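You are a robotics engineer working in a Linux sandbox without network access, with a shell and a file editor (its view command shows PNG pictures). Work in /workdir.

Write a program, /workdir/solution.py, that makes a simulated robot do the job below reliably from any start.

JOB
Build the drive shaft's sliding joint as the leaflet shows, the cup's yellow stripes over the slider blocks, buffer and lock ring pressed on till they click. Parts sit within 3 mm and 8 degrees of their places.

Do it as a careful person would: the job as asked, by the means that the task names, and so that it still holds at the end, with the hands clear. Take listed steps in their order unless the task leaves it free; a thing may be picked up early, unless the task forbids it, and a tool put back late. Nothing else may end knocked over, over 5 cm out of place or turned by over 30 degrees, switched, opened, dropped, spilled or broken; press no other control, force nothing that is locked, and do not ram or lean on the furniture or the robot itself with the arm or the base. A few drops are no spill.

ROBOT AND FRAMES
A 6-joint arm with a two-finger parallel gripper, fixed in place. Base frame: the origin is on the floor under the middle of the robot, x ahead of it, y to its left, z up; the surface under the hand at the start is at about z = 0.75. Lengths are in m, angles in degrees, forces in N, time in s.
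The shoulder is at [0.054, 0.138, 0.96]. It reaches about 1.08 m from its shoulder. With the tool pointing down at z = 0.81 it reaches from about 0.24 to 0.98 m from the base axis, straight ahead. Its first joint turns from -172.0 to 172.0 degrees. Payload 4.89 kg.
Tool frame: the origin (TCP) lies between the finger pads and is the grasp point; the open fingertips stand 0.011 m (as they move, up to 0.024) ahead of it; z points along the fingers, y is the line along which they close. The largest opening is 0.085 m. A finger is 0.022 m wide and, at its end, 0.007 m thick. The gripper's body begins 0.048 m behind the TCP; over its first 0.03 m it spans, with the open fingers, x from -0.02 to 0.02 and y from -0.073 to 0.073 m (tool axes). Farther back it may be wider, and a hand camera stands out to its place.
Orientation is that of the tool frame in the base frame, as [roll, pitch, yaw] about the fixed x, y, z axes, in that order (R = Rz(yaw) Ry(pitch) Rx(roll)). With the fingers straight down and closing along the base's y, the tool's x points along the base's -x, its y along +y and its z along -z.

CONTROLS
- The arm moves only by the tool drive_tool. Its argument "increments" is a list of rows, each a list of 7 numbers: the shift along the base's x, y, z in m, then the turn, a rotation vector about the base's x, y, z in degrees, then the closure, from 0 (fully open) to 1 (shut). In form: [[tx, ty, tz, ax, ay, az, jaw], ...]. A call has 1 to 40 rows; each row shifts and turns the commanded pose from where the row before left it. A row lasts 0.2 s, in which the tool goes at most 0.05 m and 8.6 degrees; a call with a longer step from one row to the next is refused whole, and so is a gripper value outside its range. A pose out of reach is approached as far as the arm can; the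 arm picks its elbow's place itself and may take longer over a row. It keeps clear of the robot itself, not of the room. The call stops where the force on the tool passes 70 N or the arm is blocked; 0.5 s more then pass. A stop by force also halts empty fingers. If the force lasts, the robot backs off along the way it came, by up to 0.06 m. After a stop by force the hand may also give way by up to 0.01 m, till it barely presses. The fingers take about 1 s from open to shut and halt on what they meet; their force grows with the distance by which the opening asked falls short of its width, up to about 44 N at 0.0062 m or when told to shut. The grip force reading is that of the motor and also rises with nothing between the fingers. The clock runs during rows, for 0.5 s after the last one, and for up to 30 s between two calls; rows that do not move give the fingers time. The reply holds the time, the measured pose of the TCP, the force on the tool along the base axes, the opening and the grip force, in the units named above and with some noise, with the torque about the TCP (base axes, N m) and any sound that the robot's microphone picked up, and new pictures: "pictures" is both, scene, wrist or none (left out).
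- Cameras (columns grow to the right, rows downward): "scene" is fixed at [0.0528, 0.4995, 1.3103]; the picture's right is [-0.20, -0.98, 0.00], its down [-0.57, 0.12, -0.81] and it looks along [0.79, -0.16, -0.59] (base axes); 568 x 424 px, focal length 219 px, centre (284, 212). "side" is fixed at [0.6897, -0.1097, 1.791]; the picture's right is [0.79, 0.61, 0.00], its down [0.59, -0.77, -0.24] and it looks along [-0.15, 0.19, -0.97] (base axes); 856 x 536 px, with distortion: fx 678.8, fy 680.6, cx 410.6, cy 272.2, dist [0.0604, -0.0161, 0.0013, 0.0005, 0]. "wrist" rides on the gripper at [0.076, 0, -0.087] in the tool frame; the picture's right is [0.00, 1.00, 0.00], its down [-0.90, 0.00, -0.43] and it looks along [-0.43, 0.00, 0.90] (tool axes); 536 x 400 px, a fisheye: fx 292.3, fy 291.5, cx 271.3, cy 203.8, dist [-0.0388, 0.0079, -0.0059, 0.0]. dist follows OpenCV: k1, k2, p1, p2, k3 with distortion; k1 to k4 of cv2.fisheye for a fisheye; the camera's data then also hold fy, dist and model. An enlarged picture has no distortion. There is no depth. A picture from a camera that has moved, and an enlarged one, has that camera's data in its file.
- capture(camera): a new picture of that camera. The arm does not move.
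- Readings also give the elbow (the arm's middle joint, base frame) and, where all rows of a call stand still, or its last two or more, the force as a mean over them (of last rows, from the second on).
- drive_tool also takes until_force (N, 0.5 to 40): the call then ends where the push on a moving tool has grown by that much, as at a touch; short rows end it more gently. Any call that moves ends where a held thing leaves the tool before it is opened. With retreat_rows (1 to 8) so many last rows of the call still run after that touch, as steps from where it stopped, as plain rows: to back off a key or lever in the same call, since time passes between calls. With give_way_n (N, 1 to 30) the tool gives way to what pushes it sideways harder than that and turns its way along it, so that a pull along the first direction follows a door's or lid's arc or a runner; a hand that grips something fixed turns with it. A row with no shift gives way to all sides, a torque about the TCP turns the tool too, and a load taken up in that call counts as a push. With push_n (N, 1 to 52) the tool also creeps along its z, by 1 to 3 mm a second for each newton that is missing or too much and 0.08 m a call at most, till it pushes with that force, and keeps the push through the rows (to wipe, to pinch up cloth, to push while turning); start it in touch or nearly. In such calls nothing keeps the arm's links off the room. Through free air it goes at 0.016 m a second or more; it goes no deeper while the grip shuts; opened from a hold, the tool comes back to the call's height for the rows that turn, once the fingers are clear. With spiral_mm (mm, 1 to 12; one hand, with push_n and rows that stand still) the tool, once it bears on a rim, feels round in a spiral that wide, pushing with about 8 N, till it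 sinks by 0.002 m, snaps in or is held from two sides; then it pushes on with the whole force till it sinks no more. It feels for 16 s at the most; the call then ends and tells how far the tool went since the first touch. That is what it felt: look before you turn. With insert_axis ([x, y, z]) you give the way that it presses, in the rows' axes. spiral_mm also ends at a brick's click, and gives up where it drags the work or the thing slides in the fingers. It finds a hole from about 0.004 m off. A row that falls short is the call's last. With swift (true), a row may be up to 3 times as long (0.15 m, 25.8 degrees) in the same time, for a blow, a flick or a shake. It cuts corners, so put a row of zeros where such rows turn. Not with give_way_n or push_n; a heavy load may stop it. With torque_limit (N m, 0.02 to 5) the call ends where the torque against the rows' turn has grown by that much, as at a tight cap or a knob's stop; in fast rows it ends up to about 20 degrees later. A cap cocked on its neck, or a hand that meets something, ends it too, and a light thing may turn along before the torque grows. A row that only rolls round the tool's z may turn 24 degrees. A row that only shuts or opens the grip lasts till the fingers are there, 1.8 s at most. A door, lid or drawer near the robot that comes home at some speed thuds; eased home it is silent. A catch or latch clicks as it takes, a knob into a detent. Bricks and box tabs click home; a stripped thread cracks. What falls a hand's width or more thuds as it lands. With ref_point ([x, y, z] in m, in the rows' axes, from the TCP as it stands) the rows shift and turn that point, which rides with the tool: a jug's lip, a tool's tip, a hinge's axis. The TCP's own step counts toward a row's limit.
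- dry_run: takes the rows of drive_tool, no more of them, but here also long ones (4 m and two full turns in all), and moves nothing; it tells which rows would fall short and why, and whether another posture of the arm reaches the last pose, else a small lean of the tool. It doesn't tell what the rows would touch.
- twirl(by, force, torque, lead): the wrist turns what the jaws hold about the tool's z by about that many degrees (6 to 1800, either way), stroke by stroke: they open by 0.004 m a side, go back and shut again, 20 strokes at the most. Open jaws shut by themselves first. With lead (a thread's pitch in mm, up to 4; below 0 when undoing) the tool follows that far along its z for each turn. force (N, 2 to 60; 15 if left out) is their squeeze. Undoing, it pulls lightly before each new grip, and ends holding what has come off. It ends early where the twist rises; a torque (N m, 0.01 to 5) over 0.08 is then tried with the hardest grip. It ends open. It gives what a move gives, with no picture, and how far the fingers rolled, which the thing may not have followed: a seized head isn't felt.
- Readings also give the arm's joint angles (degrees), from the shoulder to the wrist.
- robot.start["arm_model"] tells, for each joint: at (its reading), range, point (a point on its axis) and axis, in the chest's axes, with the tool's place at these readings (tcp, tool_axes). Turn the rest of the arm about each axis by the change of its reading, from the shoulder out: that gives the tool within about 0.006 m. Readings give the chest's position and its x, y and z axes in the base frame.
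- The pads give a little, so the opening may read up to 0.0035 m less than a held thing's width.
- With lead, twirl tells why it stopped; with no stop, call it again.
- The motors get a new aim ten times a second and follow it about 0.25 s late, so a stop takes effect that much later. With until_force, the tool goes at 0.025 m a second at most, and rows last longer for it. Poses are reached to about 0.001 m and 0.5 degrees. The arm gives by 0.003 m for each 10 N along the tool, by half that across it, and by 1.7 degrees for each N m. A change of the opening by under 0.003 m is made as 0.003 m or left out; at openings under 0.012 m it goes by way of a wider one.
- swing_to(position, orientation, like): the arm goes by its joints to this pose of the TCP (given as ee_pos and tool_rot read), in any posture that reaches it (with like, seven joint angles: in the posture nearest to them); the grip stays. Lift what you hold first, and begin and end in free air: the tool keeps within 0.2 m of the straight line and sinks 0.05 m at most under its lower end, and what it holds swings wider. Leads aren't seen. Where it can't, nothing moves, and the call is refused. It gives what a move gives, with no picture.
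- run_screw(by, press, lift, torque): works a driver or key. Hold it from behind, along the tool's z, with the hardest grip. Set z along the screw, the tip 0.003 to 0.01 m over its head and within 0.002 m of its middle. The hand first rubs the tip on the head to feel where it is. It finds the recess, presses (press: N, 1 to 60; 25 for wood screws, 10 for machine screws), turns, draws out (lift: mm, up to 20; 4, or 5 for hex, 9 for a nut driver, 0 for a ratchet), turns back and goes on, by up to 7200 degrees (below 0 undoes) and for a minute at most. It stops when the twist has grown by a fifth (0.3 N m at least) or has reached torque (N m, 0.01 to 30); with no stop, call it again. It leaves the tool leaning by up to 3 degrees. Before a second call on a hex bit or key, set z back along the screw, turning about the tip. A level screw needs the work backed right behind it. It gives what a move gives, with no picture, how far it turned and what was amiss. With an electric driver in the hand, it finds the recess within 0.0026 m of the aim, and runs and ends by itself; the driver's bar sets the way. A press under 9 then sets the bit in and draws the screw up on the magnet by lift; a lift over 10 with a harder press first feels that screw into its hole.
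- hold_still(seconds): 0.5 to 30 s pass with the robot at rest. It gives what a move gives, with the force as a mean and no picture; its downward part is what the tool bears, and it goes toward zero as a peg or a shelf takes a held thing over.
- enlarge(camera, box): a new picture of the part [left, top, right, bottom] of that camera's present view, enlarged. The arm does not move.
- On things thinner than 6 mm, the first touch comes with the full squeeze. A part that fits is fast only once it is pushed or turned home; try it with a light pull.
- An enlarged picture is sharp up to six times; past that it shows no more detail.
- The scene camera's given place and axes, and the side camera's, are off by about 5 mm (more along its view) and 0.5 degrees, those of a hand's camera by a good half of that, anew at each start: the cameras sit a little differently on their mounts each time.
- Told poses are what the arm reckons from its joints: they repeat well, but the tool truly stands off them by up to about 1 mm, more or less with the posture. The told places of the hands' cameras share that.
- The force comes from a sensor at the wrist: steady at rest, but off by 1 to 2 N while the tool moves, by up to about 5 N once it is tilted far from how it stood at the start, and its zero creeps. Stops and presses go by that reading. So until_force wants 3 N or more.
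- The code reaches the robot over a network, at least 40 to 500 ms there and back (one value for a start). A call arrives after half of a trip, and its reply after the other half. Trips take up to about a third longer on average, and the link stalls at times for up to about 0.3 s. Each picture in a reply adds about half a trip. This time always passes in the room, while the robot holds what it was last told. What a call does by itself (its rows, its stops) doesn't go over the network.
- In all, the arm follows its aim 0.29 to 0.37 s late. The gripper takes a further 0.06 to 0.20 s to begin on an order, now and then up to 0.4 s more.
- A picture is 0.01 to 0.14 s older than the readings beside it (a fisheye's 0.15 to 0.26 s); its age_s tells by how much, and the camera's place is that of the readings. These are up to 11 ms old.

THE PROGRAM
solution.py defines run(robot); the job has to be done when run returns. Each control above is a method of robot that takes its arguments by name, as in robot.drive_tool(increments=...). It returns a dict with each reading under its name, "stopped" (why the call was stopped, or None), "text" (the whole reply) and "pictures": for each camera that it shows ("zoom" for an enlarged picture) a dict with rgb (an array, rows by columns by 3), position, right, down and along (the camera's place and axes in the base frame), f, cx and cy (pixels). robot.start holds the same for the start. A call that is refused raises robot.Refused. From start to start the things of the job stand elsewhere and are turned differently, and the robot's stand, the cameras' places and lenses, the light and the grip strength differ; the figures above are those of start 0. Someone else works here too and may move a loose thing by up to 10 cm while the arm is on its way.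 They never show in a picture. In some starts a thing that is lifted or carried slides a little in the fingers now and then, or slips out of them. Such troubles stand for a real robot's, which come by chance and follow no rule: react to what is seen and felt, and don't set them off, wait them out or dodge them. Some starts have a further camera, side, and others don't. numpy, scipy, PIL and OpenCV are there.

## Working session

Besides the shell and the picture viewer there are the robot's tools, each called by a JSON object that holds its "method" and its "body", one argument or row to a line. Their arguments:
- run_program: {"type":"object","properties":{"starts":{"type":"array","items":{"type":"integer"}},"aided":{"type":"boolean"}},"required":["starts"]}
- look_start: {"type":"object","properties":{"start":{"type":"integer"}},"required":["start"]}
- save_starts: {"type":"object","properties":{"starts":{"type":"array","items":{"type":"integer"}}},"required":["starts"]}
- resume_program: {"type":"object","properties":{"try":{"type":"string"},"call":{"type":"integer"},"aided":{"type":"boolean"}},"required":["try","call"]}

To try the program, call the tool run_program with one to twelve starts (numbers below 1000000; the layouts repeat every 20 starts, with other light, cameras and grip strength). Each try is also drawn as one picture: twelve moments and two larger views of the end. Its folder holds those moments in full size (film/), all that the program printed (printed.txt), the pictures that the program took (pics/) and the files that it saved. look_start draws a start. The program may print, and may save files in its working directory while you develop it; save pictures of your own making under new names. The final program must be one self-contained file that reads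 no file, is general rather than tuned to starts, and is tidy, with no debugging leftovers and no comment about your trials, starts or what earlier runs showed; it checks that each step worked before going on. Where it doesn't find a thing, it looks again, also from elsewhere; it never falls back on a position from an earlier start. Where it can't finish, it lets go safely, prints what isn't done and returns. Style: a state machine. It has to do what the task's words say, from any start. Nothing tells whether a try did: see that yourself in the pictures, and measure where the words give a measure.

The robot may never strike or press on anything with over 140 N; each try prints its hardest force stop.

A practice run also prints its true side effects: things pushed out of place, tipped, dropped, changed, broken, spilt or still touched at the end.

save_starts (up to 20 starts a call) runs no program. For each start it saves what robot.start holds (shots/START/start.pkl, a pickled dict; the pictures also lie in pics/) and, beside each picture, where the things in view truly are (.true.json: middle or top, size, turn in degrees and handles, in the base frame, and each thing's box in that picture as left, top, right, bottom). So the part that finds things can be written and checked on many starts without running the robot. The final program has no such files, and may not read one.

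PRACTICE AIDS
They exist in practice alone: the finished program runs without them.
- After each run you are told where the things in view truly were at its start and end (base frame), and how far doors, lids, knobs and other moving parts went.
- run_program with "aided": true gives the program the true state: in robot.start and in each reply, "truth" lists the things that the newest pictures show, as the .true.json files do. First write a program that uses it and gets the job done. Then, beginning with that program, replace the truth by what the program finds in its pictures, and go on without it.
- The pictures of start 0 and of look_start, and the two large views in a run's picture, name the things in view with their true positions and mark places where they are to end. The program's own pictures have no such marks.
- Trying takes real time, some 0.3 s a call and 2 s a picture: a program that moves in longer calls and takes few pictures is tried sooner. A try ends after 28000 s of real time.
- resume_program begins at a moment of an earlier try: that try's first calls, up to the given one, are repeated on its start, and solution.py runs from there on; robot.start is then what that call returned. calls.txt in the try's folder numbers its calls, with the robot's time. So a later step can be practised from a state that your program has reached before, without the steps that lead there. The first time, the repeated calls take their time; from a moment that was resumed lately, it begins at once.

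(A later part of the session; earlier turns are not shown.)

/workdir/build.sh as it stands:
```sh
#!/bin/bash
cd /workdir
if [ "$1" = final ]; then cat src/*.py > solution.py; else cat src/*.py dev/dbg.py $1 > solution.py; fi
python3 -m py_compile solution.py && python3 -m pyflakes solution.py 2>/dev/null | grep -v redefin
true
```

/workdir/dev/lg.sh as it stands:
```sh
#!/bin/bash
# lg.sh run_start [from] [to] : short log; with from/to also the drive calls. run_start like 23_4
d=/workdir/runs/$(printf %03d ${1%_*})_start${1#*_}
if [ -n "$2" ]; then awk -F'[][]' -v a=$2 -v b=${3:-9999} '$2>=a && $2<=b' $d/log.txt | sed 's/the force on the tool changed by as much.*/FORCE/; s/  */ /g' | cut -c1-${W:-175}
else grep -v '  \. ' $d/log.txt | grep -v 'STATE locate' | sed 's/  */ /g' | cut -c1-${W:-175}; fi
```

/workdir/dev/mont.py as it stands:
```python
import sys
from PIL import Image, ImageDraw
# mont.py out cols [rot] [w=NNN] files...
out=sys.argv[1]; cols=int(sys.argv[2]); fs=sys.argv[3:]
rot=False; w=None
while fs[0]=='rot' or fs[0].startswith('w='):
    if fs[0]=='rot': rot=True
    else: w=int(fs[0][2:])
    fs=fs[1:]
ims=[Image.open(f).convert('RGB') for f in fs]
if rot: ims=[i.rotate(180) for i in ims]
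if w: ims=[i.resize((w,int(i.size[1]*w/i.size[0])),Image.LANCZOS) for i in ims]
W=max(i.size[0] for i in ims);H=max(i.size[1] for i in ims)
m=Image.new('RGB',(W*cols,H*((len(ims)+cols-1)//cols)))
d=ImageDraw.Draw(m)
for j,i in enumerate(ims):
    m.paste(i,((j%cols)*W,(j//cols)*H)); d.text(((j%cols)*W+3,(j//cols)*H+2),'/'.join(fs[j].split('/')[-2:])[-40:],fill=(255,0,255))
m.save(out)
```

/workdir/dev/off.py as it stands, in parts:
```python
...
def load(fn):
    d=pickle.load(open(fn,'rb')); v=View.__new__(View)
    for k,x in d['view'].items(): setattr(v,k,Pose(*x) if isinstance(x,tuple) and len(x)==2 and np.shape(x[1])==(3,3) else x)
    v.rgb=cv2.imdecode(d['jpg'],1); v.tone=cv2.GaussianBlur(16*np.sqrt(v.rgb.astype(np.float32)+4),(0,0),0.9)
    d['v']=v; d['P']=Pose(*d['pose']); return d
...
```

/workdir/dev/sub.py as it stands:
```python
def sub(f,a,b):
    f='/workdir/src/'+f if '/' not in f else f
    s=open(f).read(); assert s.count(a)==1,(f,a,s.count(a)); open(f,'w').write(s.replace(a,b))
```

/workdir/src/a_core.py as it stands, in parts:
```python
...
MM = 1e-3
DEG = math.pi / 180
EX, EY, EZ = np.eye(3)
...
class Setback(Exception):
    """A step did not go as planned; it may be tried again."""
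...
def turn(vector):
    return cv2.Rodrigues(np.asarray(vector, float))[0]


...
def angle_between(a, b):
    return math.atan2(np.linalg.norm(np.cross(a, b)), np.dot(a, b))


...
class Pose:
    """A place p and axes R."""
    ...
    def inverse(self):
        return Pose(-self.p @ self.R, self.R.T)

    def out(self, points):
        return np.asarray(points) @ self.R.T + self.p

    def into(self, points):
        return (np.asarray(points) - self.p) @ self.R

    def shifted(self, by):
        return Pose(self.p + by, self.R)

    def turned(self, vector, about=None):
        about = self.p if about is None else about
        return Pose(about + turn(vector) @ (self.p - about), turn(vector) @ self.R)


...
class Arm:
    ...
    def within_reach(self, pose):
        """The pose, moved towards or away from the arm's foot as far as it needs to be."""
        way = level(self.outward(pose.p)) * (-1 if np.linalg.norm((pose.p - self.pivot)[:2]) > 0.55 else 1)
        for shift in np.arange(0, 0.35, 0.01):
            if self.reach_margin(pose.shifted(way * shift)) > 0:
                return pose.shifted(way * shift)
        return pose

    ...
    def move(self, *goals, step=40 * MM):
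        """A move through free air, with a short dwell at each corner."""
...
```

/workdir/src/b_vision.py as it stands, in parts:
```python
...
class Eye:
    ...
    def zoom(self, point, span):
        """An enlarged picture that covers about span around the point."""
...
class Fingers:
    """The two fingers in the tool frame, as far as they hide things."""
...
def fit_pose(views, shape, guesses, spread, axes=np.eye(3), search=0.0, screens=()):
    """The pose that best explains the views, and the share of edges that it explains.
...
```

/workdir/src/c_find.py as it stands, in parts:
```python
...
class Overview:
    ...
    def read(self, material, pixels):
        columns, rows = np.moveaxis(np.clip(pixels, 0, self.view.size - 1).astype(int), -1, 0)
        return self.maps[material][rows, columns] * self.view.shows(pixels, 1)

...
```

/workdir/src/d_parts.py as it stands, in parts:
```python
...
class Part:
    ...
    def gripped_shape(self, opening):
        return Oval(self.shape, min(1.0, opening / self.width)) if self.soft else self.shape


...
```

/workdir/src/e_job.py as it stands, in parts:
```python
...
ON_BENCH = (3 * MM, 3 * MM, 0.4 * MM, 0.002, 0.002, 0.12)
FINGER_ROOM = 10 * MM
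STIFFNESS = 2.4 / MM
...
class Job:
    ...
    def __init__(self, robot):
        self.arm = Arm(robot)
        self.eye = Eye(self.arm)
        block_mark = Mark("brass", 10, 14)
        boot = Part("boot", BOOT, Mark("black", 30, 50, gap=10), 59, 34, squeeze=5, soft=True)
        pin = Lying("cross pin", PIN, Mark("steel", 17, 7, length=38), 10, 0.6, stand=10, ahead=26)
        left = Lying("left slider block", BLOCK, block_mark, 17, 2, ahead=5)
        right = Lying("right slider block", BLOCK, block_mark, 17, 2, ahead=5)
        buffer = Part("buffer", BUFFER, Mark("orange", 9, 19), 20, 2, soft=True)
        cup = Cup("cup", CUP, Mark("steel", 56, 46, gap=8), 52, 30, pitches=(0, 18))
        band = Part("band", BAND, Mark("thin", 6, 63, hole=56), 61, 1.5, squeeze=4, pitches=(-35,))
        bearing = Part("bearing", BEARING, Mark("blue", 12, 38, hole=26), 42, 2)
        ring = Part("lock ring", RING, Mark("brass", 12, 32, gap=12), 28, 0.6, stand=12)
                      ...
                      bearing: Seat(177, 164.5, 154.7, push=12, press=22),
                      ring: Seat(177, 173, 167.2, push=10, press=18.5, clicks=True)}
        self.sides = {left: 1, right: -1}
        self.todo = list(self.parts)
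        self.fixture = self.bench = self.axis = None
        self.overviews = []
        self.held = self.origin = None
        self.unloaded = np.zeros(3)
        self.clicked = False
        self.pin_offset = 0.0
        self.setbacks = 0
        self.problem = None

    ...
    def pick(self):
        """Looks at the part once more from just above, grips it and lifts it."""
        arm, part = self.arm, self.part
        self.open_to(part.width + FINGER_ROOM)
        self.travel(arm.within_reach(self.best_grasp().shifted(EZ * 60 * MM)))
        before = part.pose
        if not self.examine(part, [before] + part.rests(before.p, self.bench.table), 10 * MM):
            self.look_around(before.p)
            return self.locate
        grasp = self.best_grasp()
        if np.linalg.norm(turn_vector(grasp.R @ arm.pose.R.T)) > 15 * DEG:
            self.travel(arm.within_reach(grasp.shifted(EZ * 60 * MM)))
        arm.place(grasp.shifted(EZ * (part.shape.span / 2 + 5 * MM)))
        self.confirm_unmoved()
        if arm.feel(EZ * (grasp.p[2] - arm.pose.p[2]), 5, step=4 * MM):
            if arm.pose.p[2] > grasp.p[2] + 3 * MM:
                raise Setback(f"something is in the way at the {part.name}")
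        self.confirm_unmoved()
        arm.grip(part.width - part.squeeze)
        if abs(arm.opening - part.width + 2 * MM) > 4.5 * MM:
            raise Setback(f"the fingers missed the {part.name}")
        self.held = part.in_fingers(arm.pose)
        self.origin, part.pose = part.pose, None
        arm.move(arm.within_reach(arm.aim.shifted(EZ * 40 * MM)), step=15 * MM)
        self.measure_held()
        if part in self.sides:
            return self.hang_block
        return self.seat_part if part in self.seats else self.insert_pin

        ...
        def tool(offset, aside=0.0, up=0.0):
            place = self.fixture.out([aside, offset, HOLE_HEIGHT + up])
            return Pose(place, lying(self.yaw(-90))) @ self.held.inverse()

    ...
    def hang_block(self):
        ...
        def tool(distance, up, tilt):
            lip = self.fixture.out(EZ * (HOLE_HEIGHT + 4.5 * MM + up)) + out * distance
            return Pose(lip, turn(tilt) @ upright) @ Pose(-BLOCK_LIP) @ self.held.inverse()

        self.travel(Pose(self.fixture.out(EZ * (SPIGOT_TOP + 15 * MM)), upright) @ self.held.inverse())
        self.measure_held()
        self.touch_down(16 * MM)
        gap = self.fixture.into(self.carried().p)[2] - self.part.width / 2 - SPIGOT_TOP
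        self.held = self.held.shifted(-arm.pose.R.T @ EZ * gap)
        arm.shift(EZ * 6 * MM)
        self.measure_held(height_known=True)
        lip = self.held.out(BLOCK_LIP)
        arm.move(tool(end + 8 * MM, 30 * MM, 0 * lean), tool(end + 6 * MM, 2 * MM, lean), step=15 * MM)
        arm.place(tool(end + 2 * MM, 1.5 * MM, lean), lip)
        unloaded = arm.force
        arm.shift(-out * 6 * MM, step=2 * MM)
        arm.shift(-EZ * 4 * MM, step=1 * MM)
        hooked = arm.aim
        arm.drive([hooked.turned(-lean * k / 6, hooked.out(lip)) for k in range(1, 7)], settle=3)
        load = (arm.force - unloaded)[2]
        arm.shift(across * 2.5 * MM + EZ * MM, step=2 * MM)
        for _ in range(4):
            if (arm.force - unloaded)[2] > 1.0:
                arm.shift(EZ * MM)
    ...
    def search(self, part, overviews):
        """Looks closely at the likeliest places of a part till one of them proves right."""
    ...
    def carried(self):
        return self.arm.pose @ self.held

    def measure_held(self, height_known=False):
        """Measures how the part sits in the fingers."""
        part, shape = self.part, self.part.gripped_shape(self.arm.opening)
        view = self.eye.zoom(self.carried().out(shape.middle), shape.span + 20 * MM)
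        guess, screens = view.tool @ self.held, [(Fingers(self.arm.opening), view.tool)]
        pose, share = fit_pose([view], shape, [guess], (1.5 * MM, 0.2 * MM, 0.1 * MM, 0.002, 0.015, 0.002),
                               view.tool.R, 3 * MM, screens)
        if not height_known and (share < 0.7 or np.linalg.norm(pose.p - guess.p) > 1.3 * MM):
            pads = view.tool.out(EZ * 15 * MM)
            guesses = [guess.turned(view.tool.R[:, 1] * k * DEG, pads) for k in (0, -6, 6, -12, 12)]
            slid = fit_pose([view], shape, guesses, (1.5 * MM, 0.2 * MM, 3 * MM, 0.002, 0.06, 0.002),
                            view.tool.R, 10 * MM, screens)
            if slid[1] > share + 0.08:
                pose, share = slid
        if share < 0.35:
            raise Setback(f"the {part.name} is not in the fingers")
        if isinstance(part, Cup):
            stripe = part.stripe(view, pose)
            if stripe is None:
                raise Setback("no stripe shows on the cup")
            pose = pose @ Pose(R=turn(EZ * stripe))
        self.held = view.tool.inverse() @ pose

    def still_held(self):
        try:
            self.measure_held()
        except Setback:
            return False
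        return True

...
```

```bash
cd /workdir && d=runs/024_start7; e=runs/024_start8; python3 dev/mont.py /tmp/m.png 4 w=380 $d/o015*.jpg $d/o016*.jpg $d/o019*.jpg $e/o020*.jpg $e/o023*.jpg runs/024_start1/o03[2-9]_pin_meas.jpg; dev/lg.sh 24_1 100 175 | grep -v 'shift<place' | cut -c1-150 | head -48; grep -n -i -E 'thud|heard' $d/log.txt $e/log.txt | head
```

```text
[100] fit o022_pin_exam q 0.92 p [530.5 455.4 765.1] moved [-0.2 -0.2 -0. ] rot [-0. 0. 0.9] err [-0.5, 0.4, 0.1] yaw -90 tilt 9
[101] . grip<pick [-49.8 249. 34.9] [179.7, 0.0, -91.0] F [-0.9 -0.2 -0.5] w9.9 g40 
[102] . move<pick [-49.5 248.8 74.8] [179.8, -0.1, -91.0] F [-0.2 -0.5 -0.9] w9.9 g40 
[103] fit o023_pin_meas q 0.70 p [530.8 455.3 804.9] moved [-0. 0.3 0. ] rot [ 0. -0.1 -0.1] err [-0.2, 0.3, -0.1] yaw -90 tilt 9
[103] fit o024_pin_meas q 0.81 p [531.2 457.7 800.9] moved [-2.4 -0. 4. ] rot [-0. 2.6 -0.1] err [0.2, 2.7, -4.1] yaw -90 tilt 9
[103] STATE insert_pin cross pin t198 cpu13
[104] . move<travel<insert_pin [ 1.2 67.3 143. ] [179.8, 2.6, 89.8] F [-0.3 0. -0.6] w9.9 g40 
[105] fit o025_pin_meas q 0.67 p [581.2 218.1 870.5] moved [ 0. -0. -0.] rot [0. 0.2 0. ] err [-0.8, -2.9, -3.5] yaw 91 tilt 9
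[105] fit o026_pin_meas q 0.69 p [581. 216.4 867.5] moved [-1.5 -0.2 3.1] rot [0. 4.1 0. ] err [-1.0, -4.6, -6.5] yaw 91 tilt 9
[106] . move<place<insert_pin [ 1.3 64.6 142.8] [179.8, 2.6, 89.8] F [-0.3 -0.1 -0. ] w9.9 g40 
[108] . rest<advance<insert_pin [ 0. 64.2 143.7] [179.8, 2.6, 89.8] F [-0.4 0.1 -0.3] w9.9 g40 
[109] . feel<advance<insert_pin [ 0.3 58.8 144.2] [179.8, 2.5, 89.8] F [-0.5 0.9 -0.8] w9.9 g39 !! stopped in row 6: FORCE
[110] . shift<advance<insert_pin [ 0. 58.7 144.3] [179.8, 2.4, 89.8] F [-0.7 4.2 -0.3] w9.9 g40 
[111] . shift<advance<insert_pin [ -0.1 58.6 144.6] [179.7, 2.0, 89.9] F [-0.2 10.4 -0.6] w9.9 g40 
[112] . move<insert_pin [ -0.4 67.3 143.7] [179.8, 2.6, 89.8] F [-1.1 0. -0.6] w9.9 g40 
[113] fit o027_pin_meas q 0.69 p [579.6 218.1 871.2] moved [ 0.1 0. -0. ] rot [-0. 0.3 -0. ] err [-0.4, -2.9, -3.8] yaw 91 tilt 9
[113] fit o028_pin_meas q 0.69 p [579.4 216.7 868.5] moved [-1.3 -0.2 2.8] rot [0. 3.6 0. ] err [-0.6, -4.3, -6.5] yaw 91 tilt 9
[114] . move<place<insert_pin [ 0.2 64.4 144.4] [-179.9, 2.9, 89.8] F [-0.1 -0.1 -0.3] w9.9 g40 
[115] . rest<advance<insert_pin [ 0.2 64.4 144.4] [-179.9, 2.9, 89.8] F [-0.1 -0.1 -0.3] w9.9 g40 
[116] . feel<advance<insert_pin [ -0.2 58.8 144.3] [-179.9, 2.9, 89.8] F [-0.1 1. -0.8] w9.9 g40 !! stopped in row 6: FORCE
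[117] . shift<advance<insert_pin [ -0.5 58.8 144.3] [-179.8, 2.8, 89.8] F [-0.8 4.5 -0.3] w9.9 g40 
[118] . shift<advance<insert_pin [ -0.5 58.5 144.6] [-180.0, 2.4, 90.0] F [ 0.6 11.3 -0.9] w9.9 g40 
[119] . move<insert_pin [ -0.1 67.2 143.6] [-179.9, 2.9, 89.8] F [-0.4 -0. -0. ] w9.9 g40 
[120] fit o029_pin_meas q 0.70 p [579.8 218. 871.3] moved [ 0.1 -0. -0. ] rot [-0. 0.2 -0. ] err [-0.2, -2.0, -3.7] yaw 91 tilt 9
[121] . move<place<insert_pin [ 0.1 64.7 142.5] [179.7, 3.2, 89.8] F [-0.5 0.1 -0.4] w9.9 g40 
[122] . rest<advance<insert_pin [ 0.1 64.7 142.5] [179.7, 3.2, 89.8] F [-0.5 0.1 -0.5] w9.9 g40 
[123] . feel<advance<insert_pin [ 0.4 58.9 142.5] [179.7, 3.2, 89.8] F [-0.7 1.4 -0.6] w9.9 g40 !! stopped in row 6: FORCE
[124] . shift<advance<insert_pin [ 0. 58.9 142.6] [179.7, 3.1, 89.8] F [-0.2 3.1 -0.5] w9.9 g40 
[125] . shift<advance<insert_pin [ -0.1 58.7 142.9] [179.6, 2.7, 89.9] F [-0.4 11.6 -0.8] w9.9 g40 
[126] . move<insert_pin [ -0.3 67.3 143.4] [179.7, 3.2, 89.8] F [-0.7 -0.3 -0.4] w9.9 g40 
[127] fit o030_pin_meas q 0.71 p [579.8 218. 871.3] moved [ 0.1 0. -0. ] rot [-0. 0.3 -0. ] err [-0.2, -2.0, -3.7] yaw 91 tilt 10
[128] . move<place<insert_pin [ 1. 64.8 142.4] [180.0, 3.6, 89.8] F [-0.8 0.2 -0.4] w9.9 g39 
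[130] . rest<advance<insert_pin [ 1. 65.1 143.4] [180.0, 3.6, 89.8] F [-0.7 0. 0. ] w9.6 g39 
[131] . feel<advance<insert_pin [ 0.9 59. 143.6] [180.0, 3.6, 89.8] F [-0.3 1.1 -0.4] w9.6 g39 !! stopped in row 6: FORCE
[132] . shift<advance<insert_pin [ 1. 58.9 143.7] [180.0, 3.4, 89.8] F [-0.8 4.4 -0. ] w9.6 g40 
[133] . shift<advance<insert_pin [ 0.7 58.8 143.9] [180.0, 3.1, 89.9] F [ 0.5 11.1 -0.2] w9.6 g40 
[134] . move<insert_pin [ -0.3 67.4 143.6] [180.0, 3.6, 89.8] F [ 0. -0.2 -0.7] w9.6 g39 
[135] fit o031_pin_meas q 0.81 p [579.7 218. 871.7] moved [ 0. -0. -0.] rot [-0. 0.1 -0. ] err [-0.3, -3.0, -4.3] yaw 91 tilt 10
[136] . move<place<insert_pin [ -0.9 64.6 143.6] [180.0, 3.6, 89.8] F [-0. -0.3 -0.9] w9.6 g40 
[137] . rest<advance<insert_pin [ -0.9 64.6 143.6] [180.0, 3.6, 89.8] F [-0. -0.3 -0.8] w9.6 g40 
[138] . feel<advance<insert_pin [ -1.3 58.9 143.1] [180.0, 3.6, 89.8] F [-0.2 0.9 -0.7] w9.6 g39 !! stopped in row 6: FORCE
[139] . shift<advance<insert_pin [ -1.3 58.9 143.2] [180.0, 3.4, 89.8] F [-0.6 4.2 -0.1] w9.6 g40 
[140] . shift<advance<insert_pin [ -1.5 58.8 143.4] [180.0, 3.1, 90.0] F [ 0.3 10.6 -0.8] w9.6 g39 
[141] . move<insert_pin [ 0.3 67.5 143.2] [-180.0, 3.6, 89.8] F [-0.2 -0.2 -0.3] w9.6 g40 
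[142] fit o032_pin_meas q 0.81 p [580.2 218.2 871.3] moved [ 0.1 -0. -0. ] rot [-0. 0.3 -0. ] err [-0.8, -1.8, -3.7] yaw 90 tilt 10
[143] . move<place<insert_pin [ 0.8 64.8 145.2] [179.9, 4.3, 89.8] F [-0. 0.1 -1. ] w9.6 g40 
[147] . rest<advance<insert_pin [ -0.7 64.5 145. ] [179.9, 4.3, 89.8] F [-0.3 -0.1 -1. ] w9.6 g40 
[148] . feel<advance<insert_pin [ -0.6 59.3 145.6] [179.9, 4.1, 89.9] F [-0.2 0.8 -0.7] w9.6 g40 !! stopped in row 6: FORCE
```

View /tmp/m.png

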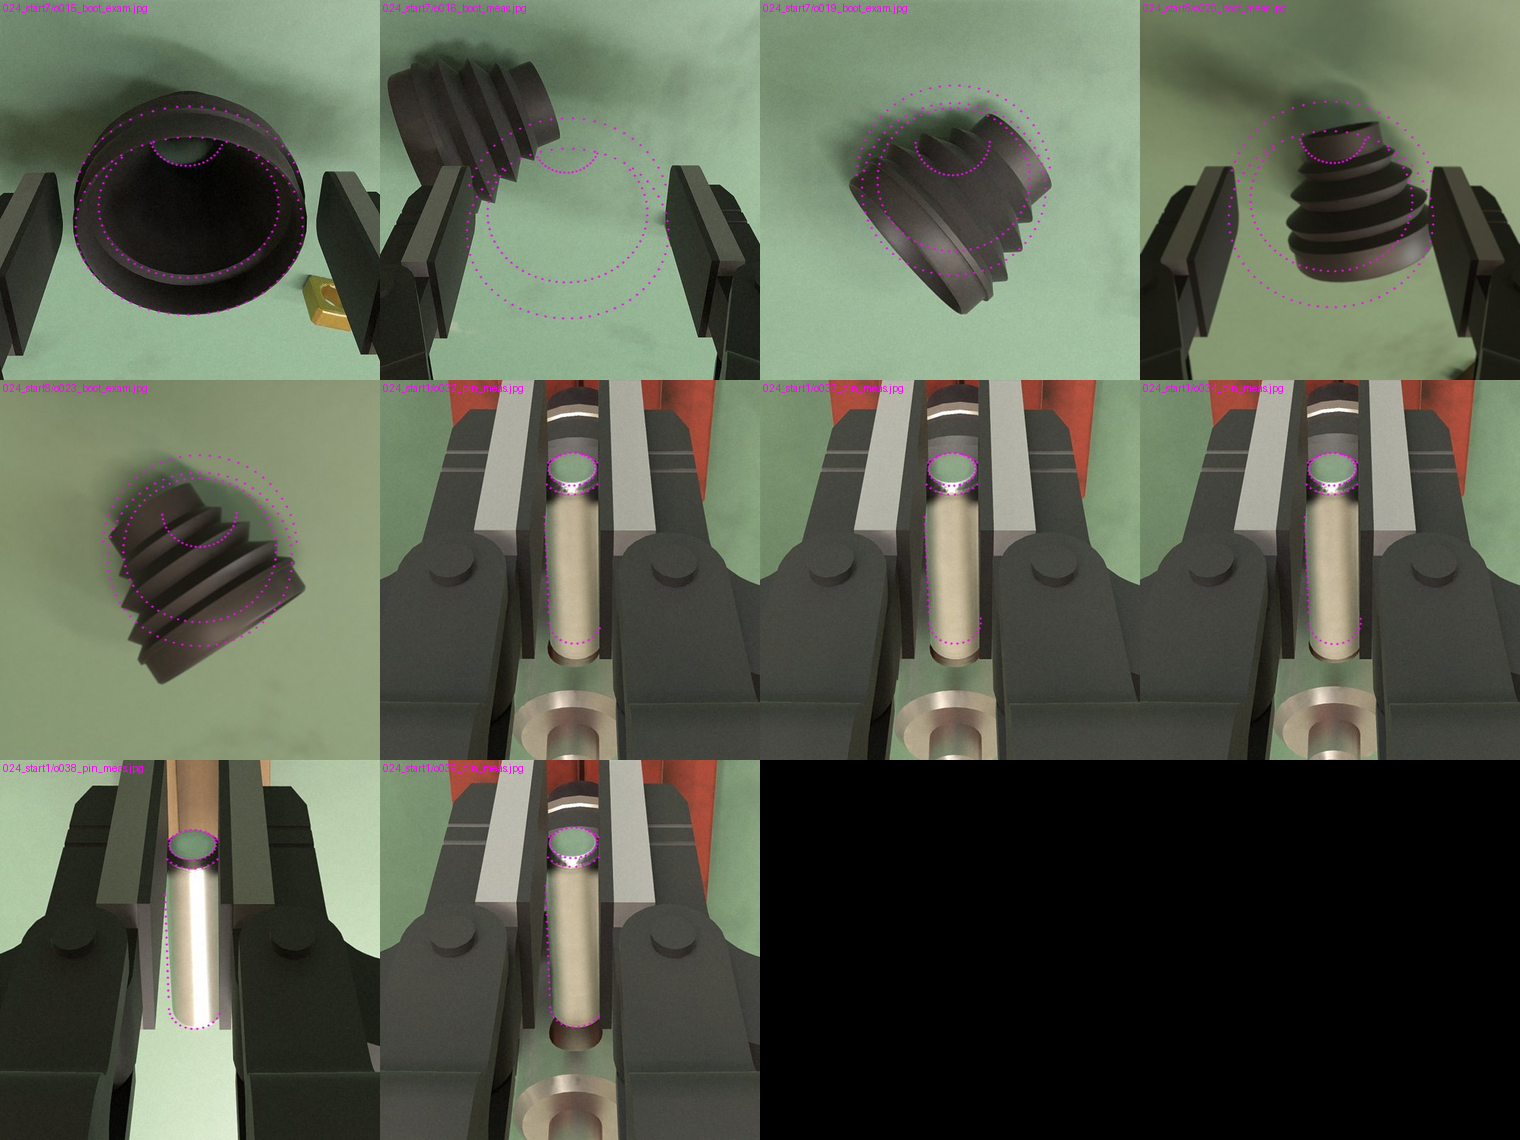

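```bash
cd /workdir && cat > dev/slides.py <<'E'
exec(open('/workdir/dev/off.py').read())
import re
a=int(sys.argv[1]); b=int(sys.argv[2]) if len(sys.argv)>2 else 999
for d in sorted(glob.glob('/workdir/runs/*/')):
    if not a<=int(d.split('/')[-2][:3])<=b: continue
    last=None
    for f in sorted(glob.glob(d+'o*.pkl')):
        m=re.search(r'o(\d+)_(\w+)_(\w+)\.pkl',f)
        if m[3] not in('meas','gaug'): last=None; continue
        x=pickle.load(open(f,'rb'))
        if not x['truth']: continue
        c=[t for t in x['truth'] if m[2] in t['name'].split()[-1]]
        if not c: continue
        T=Pose(*x['view']['tool']); t=min(c,key=lambda t:np.linalg.norm(t['centre']-T.p)); p=T.into(t['centre'])*1000
        lean=angle_between(T.R[:,2],-EZ)/DEG
        if last is not None and (np.linalg.norm(p-last[0])>1.7 or abs(abs(t['tilt']-last[1])-abs(lean-last[2]))>2.5): print(d.split('/')[-2],m[1],m[2],np.round(last[0],1),'->',np.round(p,1),'tilt',last[1],t['tilt'],'hand lean %.0f %.0f'%(last[2],lean))
        last=(p,t['tilt'],lean)
E
python3 dev/slides.py 22 | grep -v 023_start4; dev/lg.sh 24_5 118 139 | cut -c1-150
```

```text
022_start0 057 ring [-0.   0.1 21.6] -> [-0.  0. 22.] tilt 0 12 hand lean 1 1
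024_start1 041 pin [-26.6  -0.   21.1] -> [-27.    0.7  20.7] tilt 11 12 hand lean 0 6
024_start1 077 cup [ 0.4 -0.4 10. ] -> [ 0.6 -0.2 10.3] tilt 0 3 hand lean 0 0
[118] fit o026_block_exam q 0.87 p [836.3 187. 758.5] moved [ 0.2 -0.2 0.1] rot [-0. -0. 0.8] err [0.3, 0.0, 0.5] yaw 116 tilt 0
[119] . feel<pick [103.5 211.5 25.4] [-179.9, -0.2, 115.5] F [0.5 0.2 0.3] w26.9 g0 
[120] fit o027_block_exam q 0.87 p [836.3 187.2 758.4] moved [ 0.2 -0.1 -0.1] rot [ 0. -0. 0.4] err [0.3, 0.2, 0.4] yaw 116 tilt 0
[121] . grip<pick [103.5 211.5 25.6] [-179.9, -0.2, 115.5] F [0.6 0.2 0.4] w16.6 g35 
[122] . move<pick [103.2 211.5 65.6] [-179.9, -0.2, 115.5] F [ 0.4 -0.1 -0.3] w16.6 g35 
[123] fit o028_block_meas q 0.88 p [835.2 186.9 798.4] moved [-0.1 0. 0. ] rot [ 0. -0.6 -0. ] err [0.2, -0.1, 0.4] yaw 116 tilt 0
[123] STATE hang_block left slider block t218 cpu14
[124] . move<travel<hang_block [ -0.6 6.3 171.8] [-179.9, -0.6, 90.0] F [ 1.3 0.3 -0.1] w16.6 g35 
[125] fit o029_block_meas q 0.83 p [729.4 -18.7 904.6] moved [-0. 0. 0.] rot [ 0. 0.2 -0. ] err [0.4, -0.7, -0.4] yaw 90 tilt 0
[126] . feel<touch_down<hang_block [ -0.5 6.5 165.5] [-179.9, -0.6, 90.0] F [1.2 0.7 0.7] w16.6 g35 !! stopped in row 9: FORCE
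[127] . rest<touch_down<hang_block [ -0.5 6.5 165.5] [-179.9, -0.6, 90.0] F [1.4 0.6 0.4] w16.6 g35 
[128] . shift<hang_block [ -0.6 6.3 171.8] [-179.9, -0.6, 90.0] F [ 0.7 -0.2 -0.6] w16.6 g35 
[129] fit o030_block_meas q 0.76 p [729.4 -18.6 904.8] moved [ 0.1 -0. 0. ] rot [ 0. 0.7 -0. ] err [0.4, -0.6, -0.2] yaw 90 tilt 0
[130] . move<hang_block [ 0.5 32.9 142.1] [-180.0, -21.9, 90.1] F [-1.2 1.7 0.1] w16.6 g35 
[131] . move<place<hang_block [ 0.2 29.3 141.8] [-180.0, -21.9, 90.1] F [-1.2 1.1 -0.4] w16.6 g35 
[132] . shift<hang_block [ 0.1 22.5 141.7] [-180.0, -21.9, 90.1] F [-1.6 1.6 -0.5] w16.6 g35 
[133] . shift<hang_block [ 0.6 22.2 139.1] [-180.0, -21.9, 90.1] F [-1.7 2.6 4.1] w16.6 g35 
[134] . hang_block [ 0.3 27.4 137. ] [179.8, 0.4, 90.0] F [ 1. -1.2 5.3] w16.6 g34 
[135] . shift<hang_block [ 1.1 27.8 137. ] [-180.0, 0.4, 89.9] F [-3.5 -0.8 3.9] w16.6 g34 
[136] . shift<hang_block [ 1.1 27.8 137. ] [-179.9, 0.3, 90.0] F [-2.9 -0.4 2. ] w16.6 g35 
[137] . shift<hang_block [ 1.1 27.8 137. ] [-179.9, 0.3, 90.0] F [-2.4 -0.4 -0.2] w16.6 g35 
[138] . shift<back_off<hang_block [ 2.7 40. 138.1] [179.8, 0.3, 90.0] F [ 1.1 -0.4 -0.8] w16.6 g36 
[138] TROUBLE Setback the left slider block missed the pin
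[138] TRUTH [('boot', [0, 0, 80], -49.0, 0), ('pin', [0, 3, 121], 88.0, 11), ('block', [3, 35, 121], 90.0, 1)]
[138] STATE recover left slider block t244 cpu14
[139] fit o031_block_meas q 0.83 p [732.8 14.8 871.2] moved [0. 0. 0.] rot [ 0. 0.2 -0. ] err [-0.2, -0.2, 0.2] yaw 90 tilt 1
```

```bash
cd /workdir && python3 - <<'E'
exec(open('dev/sub.py').read())
s=open('src/e_job.py').read()
i=s.index('    def measure_held('); j=s.index('    def still_held')
new='''    def measure_held(self, fresh=False):
        """Measures how the part sits in the fingers. Tells whether it has slid since the last look.

        fresh: its height and tilt are known; this look is the one that later ones are compared with.
        """
        part, shape = self.part, self.part.gripped_shape(self.arm.opening)
        view = self.eye.zoom(self.carried().out(shape.middle), shape.span + 20 * MM)
        guess, screens = view.tool @ self.held, [(Fingers(self.arm.opening), view.tool)]
        pose, share = fit_pose([view], shape, [guess], HELD_FAST, view.tool.R, 3 * MM, screens)
        shift = abs(np.dot(pose.p - guess.p, view.tool.R[:, 0]))
        slid = not fresh and (shift > 0.6 * MM or share < self.held_share - 0.2)
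        if slid:
            pads = view.tool.out(EZ * 15 * MM)
            guesses = [guess.turned(view.tool.R[:, 1] * k * DEG, pads) for k in (0, -6, 6, -12, 12, -20, 20)]
            loose = fit_pose([view], shape, guesses, HELD_LOOSELY, view.tool.R, 12 * MM, screens)
            if loose[1] > share + 0.03:
                pose, share = loose
        if share < 0.35:
            raise Setback(f"the {part.name} is not in the fingers")
        if isinstance(part, Cup):
            stripe = part.stripe(view, pose)
            if stripe is None:
                raise Setback("no stripe shows on the cup")
            pose = pose @ Pose(R=turn(EZ * stripe))
        if fresh or slid:
            self.held, self.held_share = view.tool.inverse() @ pose, share
            self.held.p[1] -= self.held.out(shape.middle)[1]
        return slid

'''
open('src/e_job.py','w').write(s[:i]+new+s[j:])
sub('e_job.py','FINGER_ROOM =','''HELD_FAST = (1.5 * MM, 0.7 * MM, 0.05 * MM, 0.002, 0.002, 0.002)
HELD_LOOSELY = (2 * MM, 0.7 * MM, 3 * MM, 0.002, 0.08, 0.002)
FINGER_ROOM =''')
sub('e_job.py','''        arm.move(arm.within_reach(arm.aim.shifted(EZ * 40 * MM)), step=15 * MM)
        self.measure_held()
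''','''        self.measure_held(fresh=True)
        arm.move(arm.within_reach(arm.aim.shifted(EZ * 40 * MM)), step=15 * MM)
''')
sub('e_job.py','self.measure_held(height_known=True)','self.measure_held(fresh=True)\n        unloaded = arm.force')
sub('e_job.py','''lean), lip)
        unloaded = arm.force
''','''lean), lip)
''')
sub('e_job.py','        self.clicked = False\n','        self.held_share = 0.0\n        self.clicked = False\n')
sub('e_job.py','59, 34, squeeze=5, soft=True','59, 34, squeeze=9, soft=True')
sub('e_job.py','if abs(arm.opening - part.width + 2 * MM) > 4.5 * MM:','if not part.width - part.squeeze + 0.5 * MM < arm.opening < part.width + 2 * MM:')
E
./build.sh
```

```text
(no output)
```

{"method": "run_program", "body": {
  "starts": [7,8,9,10,11,12],
  "aided": true
}}

```text
start 7: the program ran to its end; ended at 1176 s after 612 calls; force stops 0; side effects: none; picture: runs/025_start7/film.png
truly, at the start (base frame, m): rubber boot middle [0.572, 0.189, 0.775], turned 92.0 degrees; cross pin middle [0.531, 0.305, 0.765], turned -90.0 degrees; slider block middle [0.668, 0.048, 0.758], turned -25.0 degrees; slider block middle [0.619, 0.264, 0.758], turned -176.0 degrees; striped drive cup middle [0.312, -0.1, 0.79], turned 60.0 degrees; boot band middle [0.415, 0.037, 0.754], turned 67.0 degrees; stub bearing middle [0.633, -0.158, 0.756], turned -95.0 degrees; end buffer middle [0.626, -0.078, 0.756], turned -31.0 degrees; lock ring middle [0.635, -0.25, 0.764], turned -90.0 degrees; drive shaft leaflet middle [0.866, -0.08, 0.883], turned -90.0 degrees
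truly, at the end (base frame, m): rubber boot middle [0.579, 0.03, 0.83], turned 72.0 degrees; cross pin middle [0.58, 0.03, 0.871], turned 89.0 degrees; slider block middle [0.58, 0.046, 0.87], turned -91.0 degrees; slider block middle [0.58, 0.014, 0.87], turned -91.0 degrees; striped drive cup middle [0.309, -0.098, 0.79], turned 57.0 degrees; boot band middle [0.415, 0.037, 0.754], turned 67.0 degrees; stub bearing middle [0.633, -0.158, 0.756], turned -95.0 degrees; end buffer middle [0.58, 0.03, 0.889], turned -21.0 degrees; lock ring middle [0.635, -0.25, 0.764], turned -90.0 degrees
Stopped: the cup would not go on. Not fitted: cup, band, bearing, lock ring.

start 8: the program ran to its end; ended at 1146 s after 646 calls; force stops 0; side effects: none; picture: runs/025_start8/film.png
truly, at the start (base frame, m): rubber boot middle [0.51, 0.236, 0.775], turned 167.0 degrees; cross pin middle [0.631, 0.405, 0.765], turned -90.0 degrees; slider block middle [0.559, 0.122, 0.758], turned -160.0 degrees; slider block middle [0.713, 0.34, 0.758], turned -177.0 degrees; striped drive cup middle [0.762, 0.026, 0.79], turned 117.0 degrees; boot band middle [0.769, 0.233, 0.754], turned 124.0 degrees; stub bearing middle [0.58, 0.019, 0.756], turned -100.0 degrees; end buffer middle [0.67, 0.226, 0.756], turned 3.0 degrees; lock ring middle [0.735, -0.15, 0.764], turned -90.0 degrees
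truly, at the end (base frame, m): rubber boot middle [0.68, 0.13, 0.83], turned 137.0 degrees; cross pin middle [0.68, 0.13, 0.871], turned 89.0 degrees; slider block middle [0.68, 0.146, 0.87], turned 90.0 degrees; slider block middle [0.68, 0.114, 0.87], turned -91.0 degrees; striped drive cup middle [0.763, 0.023, 0.79], turned 116.0 degrees; boot band middle [0.769, 0.233, 0.754], turned 124.0 degrees; stub bearing middle [0.58, 0.019, 0.756], turned -100.0 degrees; end buffer middle [0.68, 0.13, 0.889], turned 60.0 degrees; lock ring middle [0.735, -0.15, 0.764], turned -90.0 degrees; drive shaft leaflet middle [0.951, 0.17, 0.883], turned -86.0 degrees
Stopped: the cup would not go on. Not fitted: cup, band, bearing, lock ring.

start 9: the program ran to its end; ended at 1193 s after 502 calls; force stops 4, the hardest at 91 N; side effects: ds pin on the floor; picture: runs/025_start9/film.png
truly, at the start (base frame, m): rubber boot middle [0.451, 0.065, 0.775], turned 178.0 degrees; cross pin middle [0.531, 0.305, 0.765], turned -90.0 degrees; slider block middle [0.609, 0.119, 0.758], turned -39.0 degrees; slider block middle [0.661, 0.341, 0.758], turned -148.0 degrees; striped drive cup middle [0.7, 0.048, 0.79], turned 52.0 degrees; boot band middle [0.715, 0.204, 0.754], turned -170.0 degrees; stub bearing middle [0.511, -0.111, 0.756], turned 173.0 degrees; end buffer middle [0.663, -0.127, 0.756], turned 38.0 degrees; lock ring middle [0.635, -0.25, 0.764], turned -90.0 degrees; drive shaft leaflet middle [0.869, 0.03, 0.883], turned -90.0 degrees
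truly, at the end (base frame, m): rubber boot middle [0.579, 0.03, 0.83], turned -171.0 degrees; cross pin middle [0.074, 0.266, 0.005], turned -100.0 degrees; slider block middle [0.609, 0.119, 0.758], turned -39.0 degrees; slider block middle [0.661, 0.341, 0.758], turned -148.0 degrees; striped drive cup middle [0.7, 0.048, 0.79], turned 52.0 degrees; boot band middle [0.715, 0.204, 0.754], turned -170.0 degrees; stub bearing middle [0.511, -0.111, 0.756], turned 173.0 degrees; end buffer middle [0.663, -0.127, 0.756], turned 38.0 degrees; lock ring middle [0.635, -0.25, 0.764], turned -90.0 degrees
Stopped: the arm was stopped: stopped in row 37: the force on the tool passed its limit at 77 N (the readings are from after the stop); the commanded pose is now the measured one. Not fitted: cross pin, left slider block, right slider block, buffer, cup, band, bearing, lock ring.

start 10: the program ran to its end; ended at 1139 s after 585 calls; force stops 0; side effects: none; picture: runs/025_start10/film.png
truly, at the start (base frame, m): rubber boot middle [0.692, 0.129, 0.775], turned -174.0 degrees; cross pin middle [0.531, 0.355, 0.765], turned -90.0 degrees; slider block middle [0.65, 0.202, 0.758], turned -38.0 degrees; slider block middle [0.592, 0.358, 0.758], turned 74.0 degrees; striped drive cup middle [0.605, -0.063, 0.79], turned 9.0 degrees; boot band middle [0.697, 0.443, 0.754], turned 111.0 degrees; stub bearing middle [0.547, 0.238, 0.756], turned 57.0 degrees; end buffer middle [0.676, -0.057, 0.756], turned 165.0 degrees; lock ring middle [0.635, -0.2, 0.764], turned -90.0 degrees
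truly, at the end (base frame, m): rubber boot middle [0.58, 0.08, 0.83], turned -155.0 degrees; cross pin middle [0.58, 0.08, 0.871], turned 89.0 degrees; slider block middle [0.58, 0.064, 0.87], turned 89.0 degrees; slider block middle [0.58, 0.096, 0.87], turned -91.0 degrees; striped drive cup middle [0.603, -0.064, 0.79], turned 7.0 degrees; boot band middle [0.697, 0.443, 0.754], turned 111.0 degrees; stub bearing middle [0.547, 0.238, 0.756], turned 57.0 degrees; end buffer middle [0.58, 0.08, 0.889], turned 174.0 degrees; lock ring middle [0.635, -0.2, 0.764], turned -90.0 degrees; drive shaft leaflet middle [0.86, 0.073, 0.883], turned -88.0 degrees
Stopped: the cup would not go on. Not fitted: cup, band, bearing, lock ring.

start 11: the program ran to its end; ended at 1241 s after 612 calls; force stops 0; side effects: none; picture: runs/025_start11/film.png
truly, at the start (base frame, m): rubber boot middle [0.746, 0.288, 0.775], turned 127.0 degrees; cross pin middle [0.531, 0.255, 0.765], turned -90.0 degrees; slider block middle [0.629, 0.074, 0.758], turned 59.0 degrees; slider block middle [0.484, 0.119, 0.758], turned 74.0 degrees; striped drive cup middle [0.446, -0.167, 0.79], turned 112.0 degrees; boot band middle [0.482, 0.037, 0.754], turned 90.0 degrees; stub bearing middle [0.727, -0.097, 0.756], turned 87.0 degrees; end buffer middle [0.7, -0.017, 0.756], turned -135.0 degrees; lock ring middle [0.635, -0.3, 0.764], turned -90.0 degrees; drive shaft leaflet middle [0.869, -0.02, 0.883], turned -90.0 degrees
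truly, at the end (base frame, m): rubber boot middle [0.58, -0.02, 0.83], turned 107.0 degrees; cross pin middle [0.58, -0.02, 0.871], turned 91.0 degrees; slider block middle [0.58, -0.036, 0.87], turned 91.0 degrees; slider block middle [0.58, -0.004, 0.87], turned -89.0 degrees; striped drive cup middle [0.445, -0.168, 0.79], turned 114.0 degrees; boot band middle [0.482, 0.037, 0.754], turned 90.0 degrees; stub bearing middle [0.727, -0.097, 0.756], turned 87.0 degrees; end buffer middle [0.58, -0.02, 0.889], turned -99.0 degrees; lock ring middle [0.635, -0.3, 0.764], turned -90.0 degrees
Stopped: the cup would not go on. Not fitted: cup, band, bearing, lock ring.

start 12: the program ran to its end; ended at 774 s after 439 calls; force stops 0; side effects: none; picture: runs/025_start12/film.png
truly, at the start (base frame, m): rubber boot middle [0.546, 0.06, 0.775], turned 97.0 degrees; cross pin middle [0.68, 0.307, 0.765], turned -89.0 degrees; slider block middle [0.853, 0.292, 0.758], turned 75.0 degrees; slider block middle [0.816, 0.141, 0.758], turned -83.0 degrees; striped drive cup middle [0.737, 0.173, 0.79], turned -103.0 degrees; boot band middle [0.639, -0.028, 0.754], turned -85.0 degrees; stub bearing middle [0.859, 0.06, 0.756], turned -154.0 degrees; end buffer middle [0.861, 0.172, 0.756], turned 81.0 degrees; lock ring middle [0.785, -0.25, 0.764], turned -90.0 degrees
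truly, at the end (base frame, m): rubber boot middle [0.73, 0.03, 0.83], turned 82.0 degrees; cross pin middle [0.73, 0.03, 0.871], turned 91.0 degrees; slider block middle [0.73, 0.014, 0.87], turned 91.0 degrees; slider block middle [0.73, 0.046, 0.87], turned 91.0 degrees; striped drive cup middle [0.824, 0.154, 0.776], turned -152.0 degrees; boot band middle [0.639, -0.028, 0.754], turned -85.0 degrees; stub bearing middle [0.859, 0.06, 0.756], turned -154.0 degrees; end buffer middle [0.73, 0.03, 0.889], turned 76.0 degrees; lock ring middle [0.785, -0.25, 0.764], turned -90.0 degrees; drive shaft leaflet middle [1.019, 0.03, 0.883], turned -90.0 degrees; red lens middle [0.755, 0.525, 0.776], turned -90.0 degrees
Stopped: the arm was stopped: stopped in row 4: the held thing left the tool; the commanded pose is now the measured one. Not fitted: cup, band, bearing, lock ring.
```

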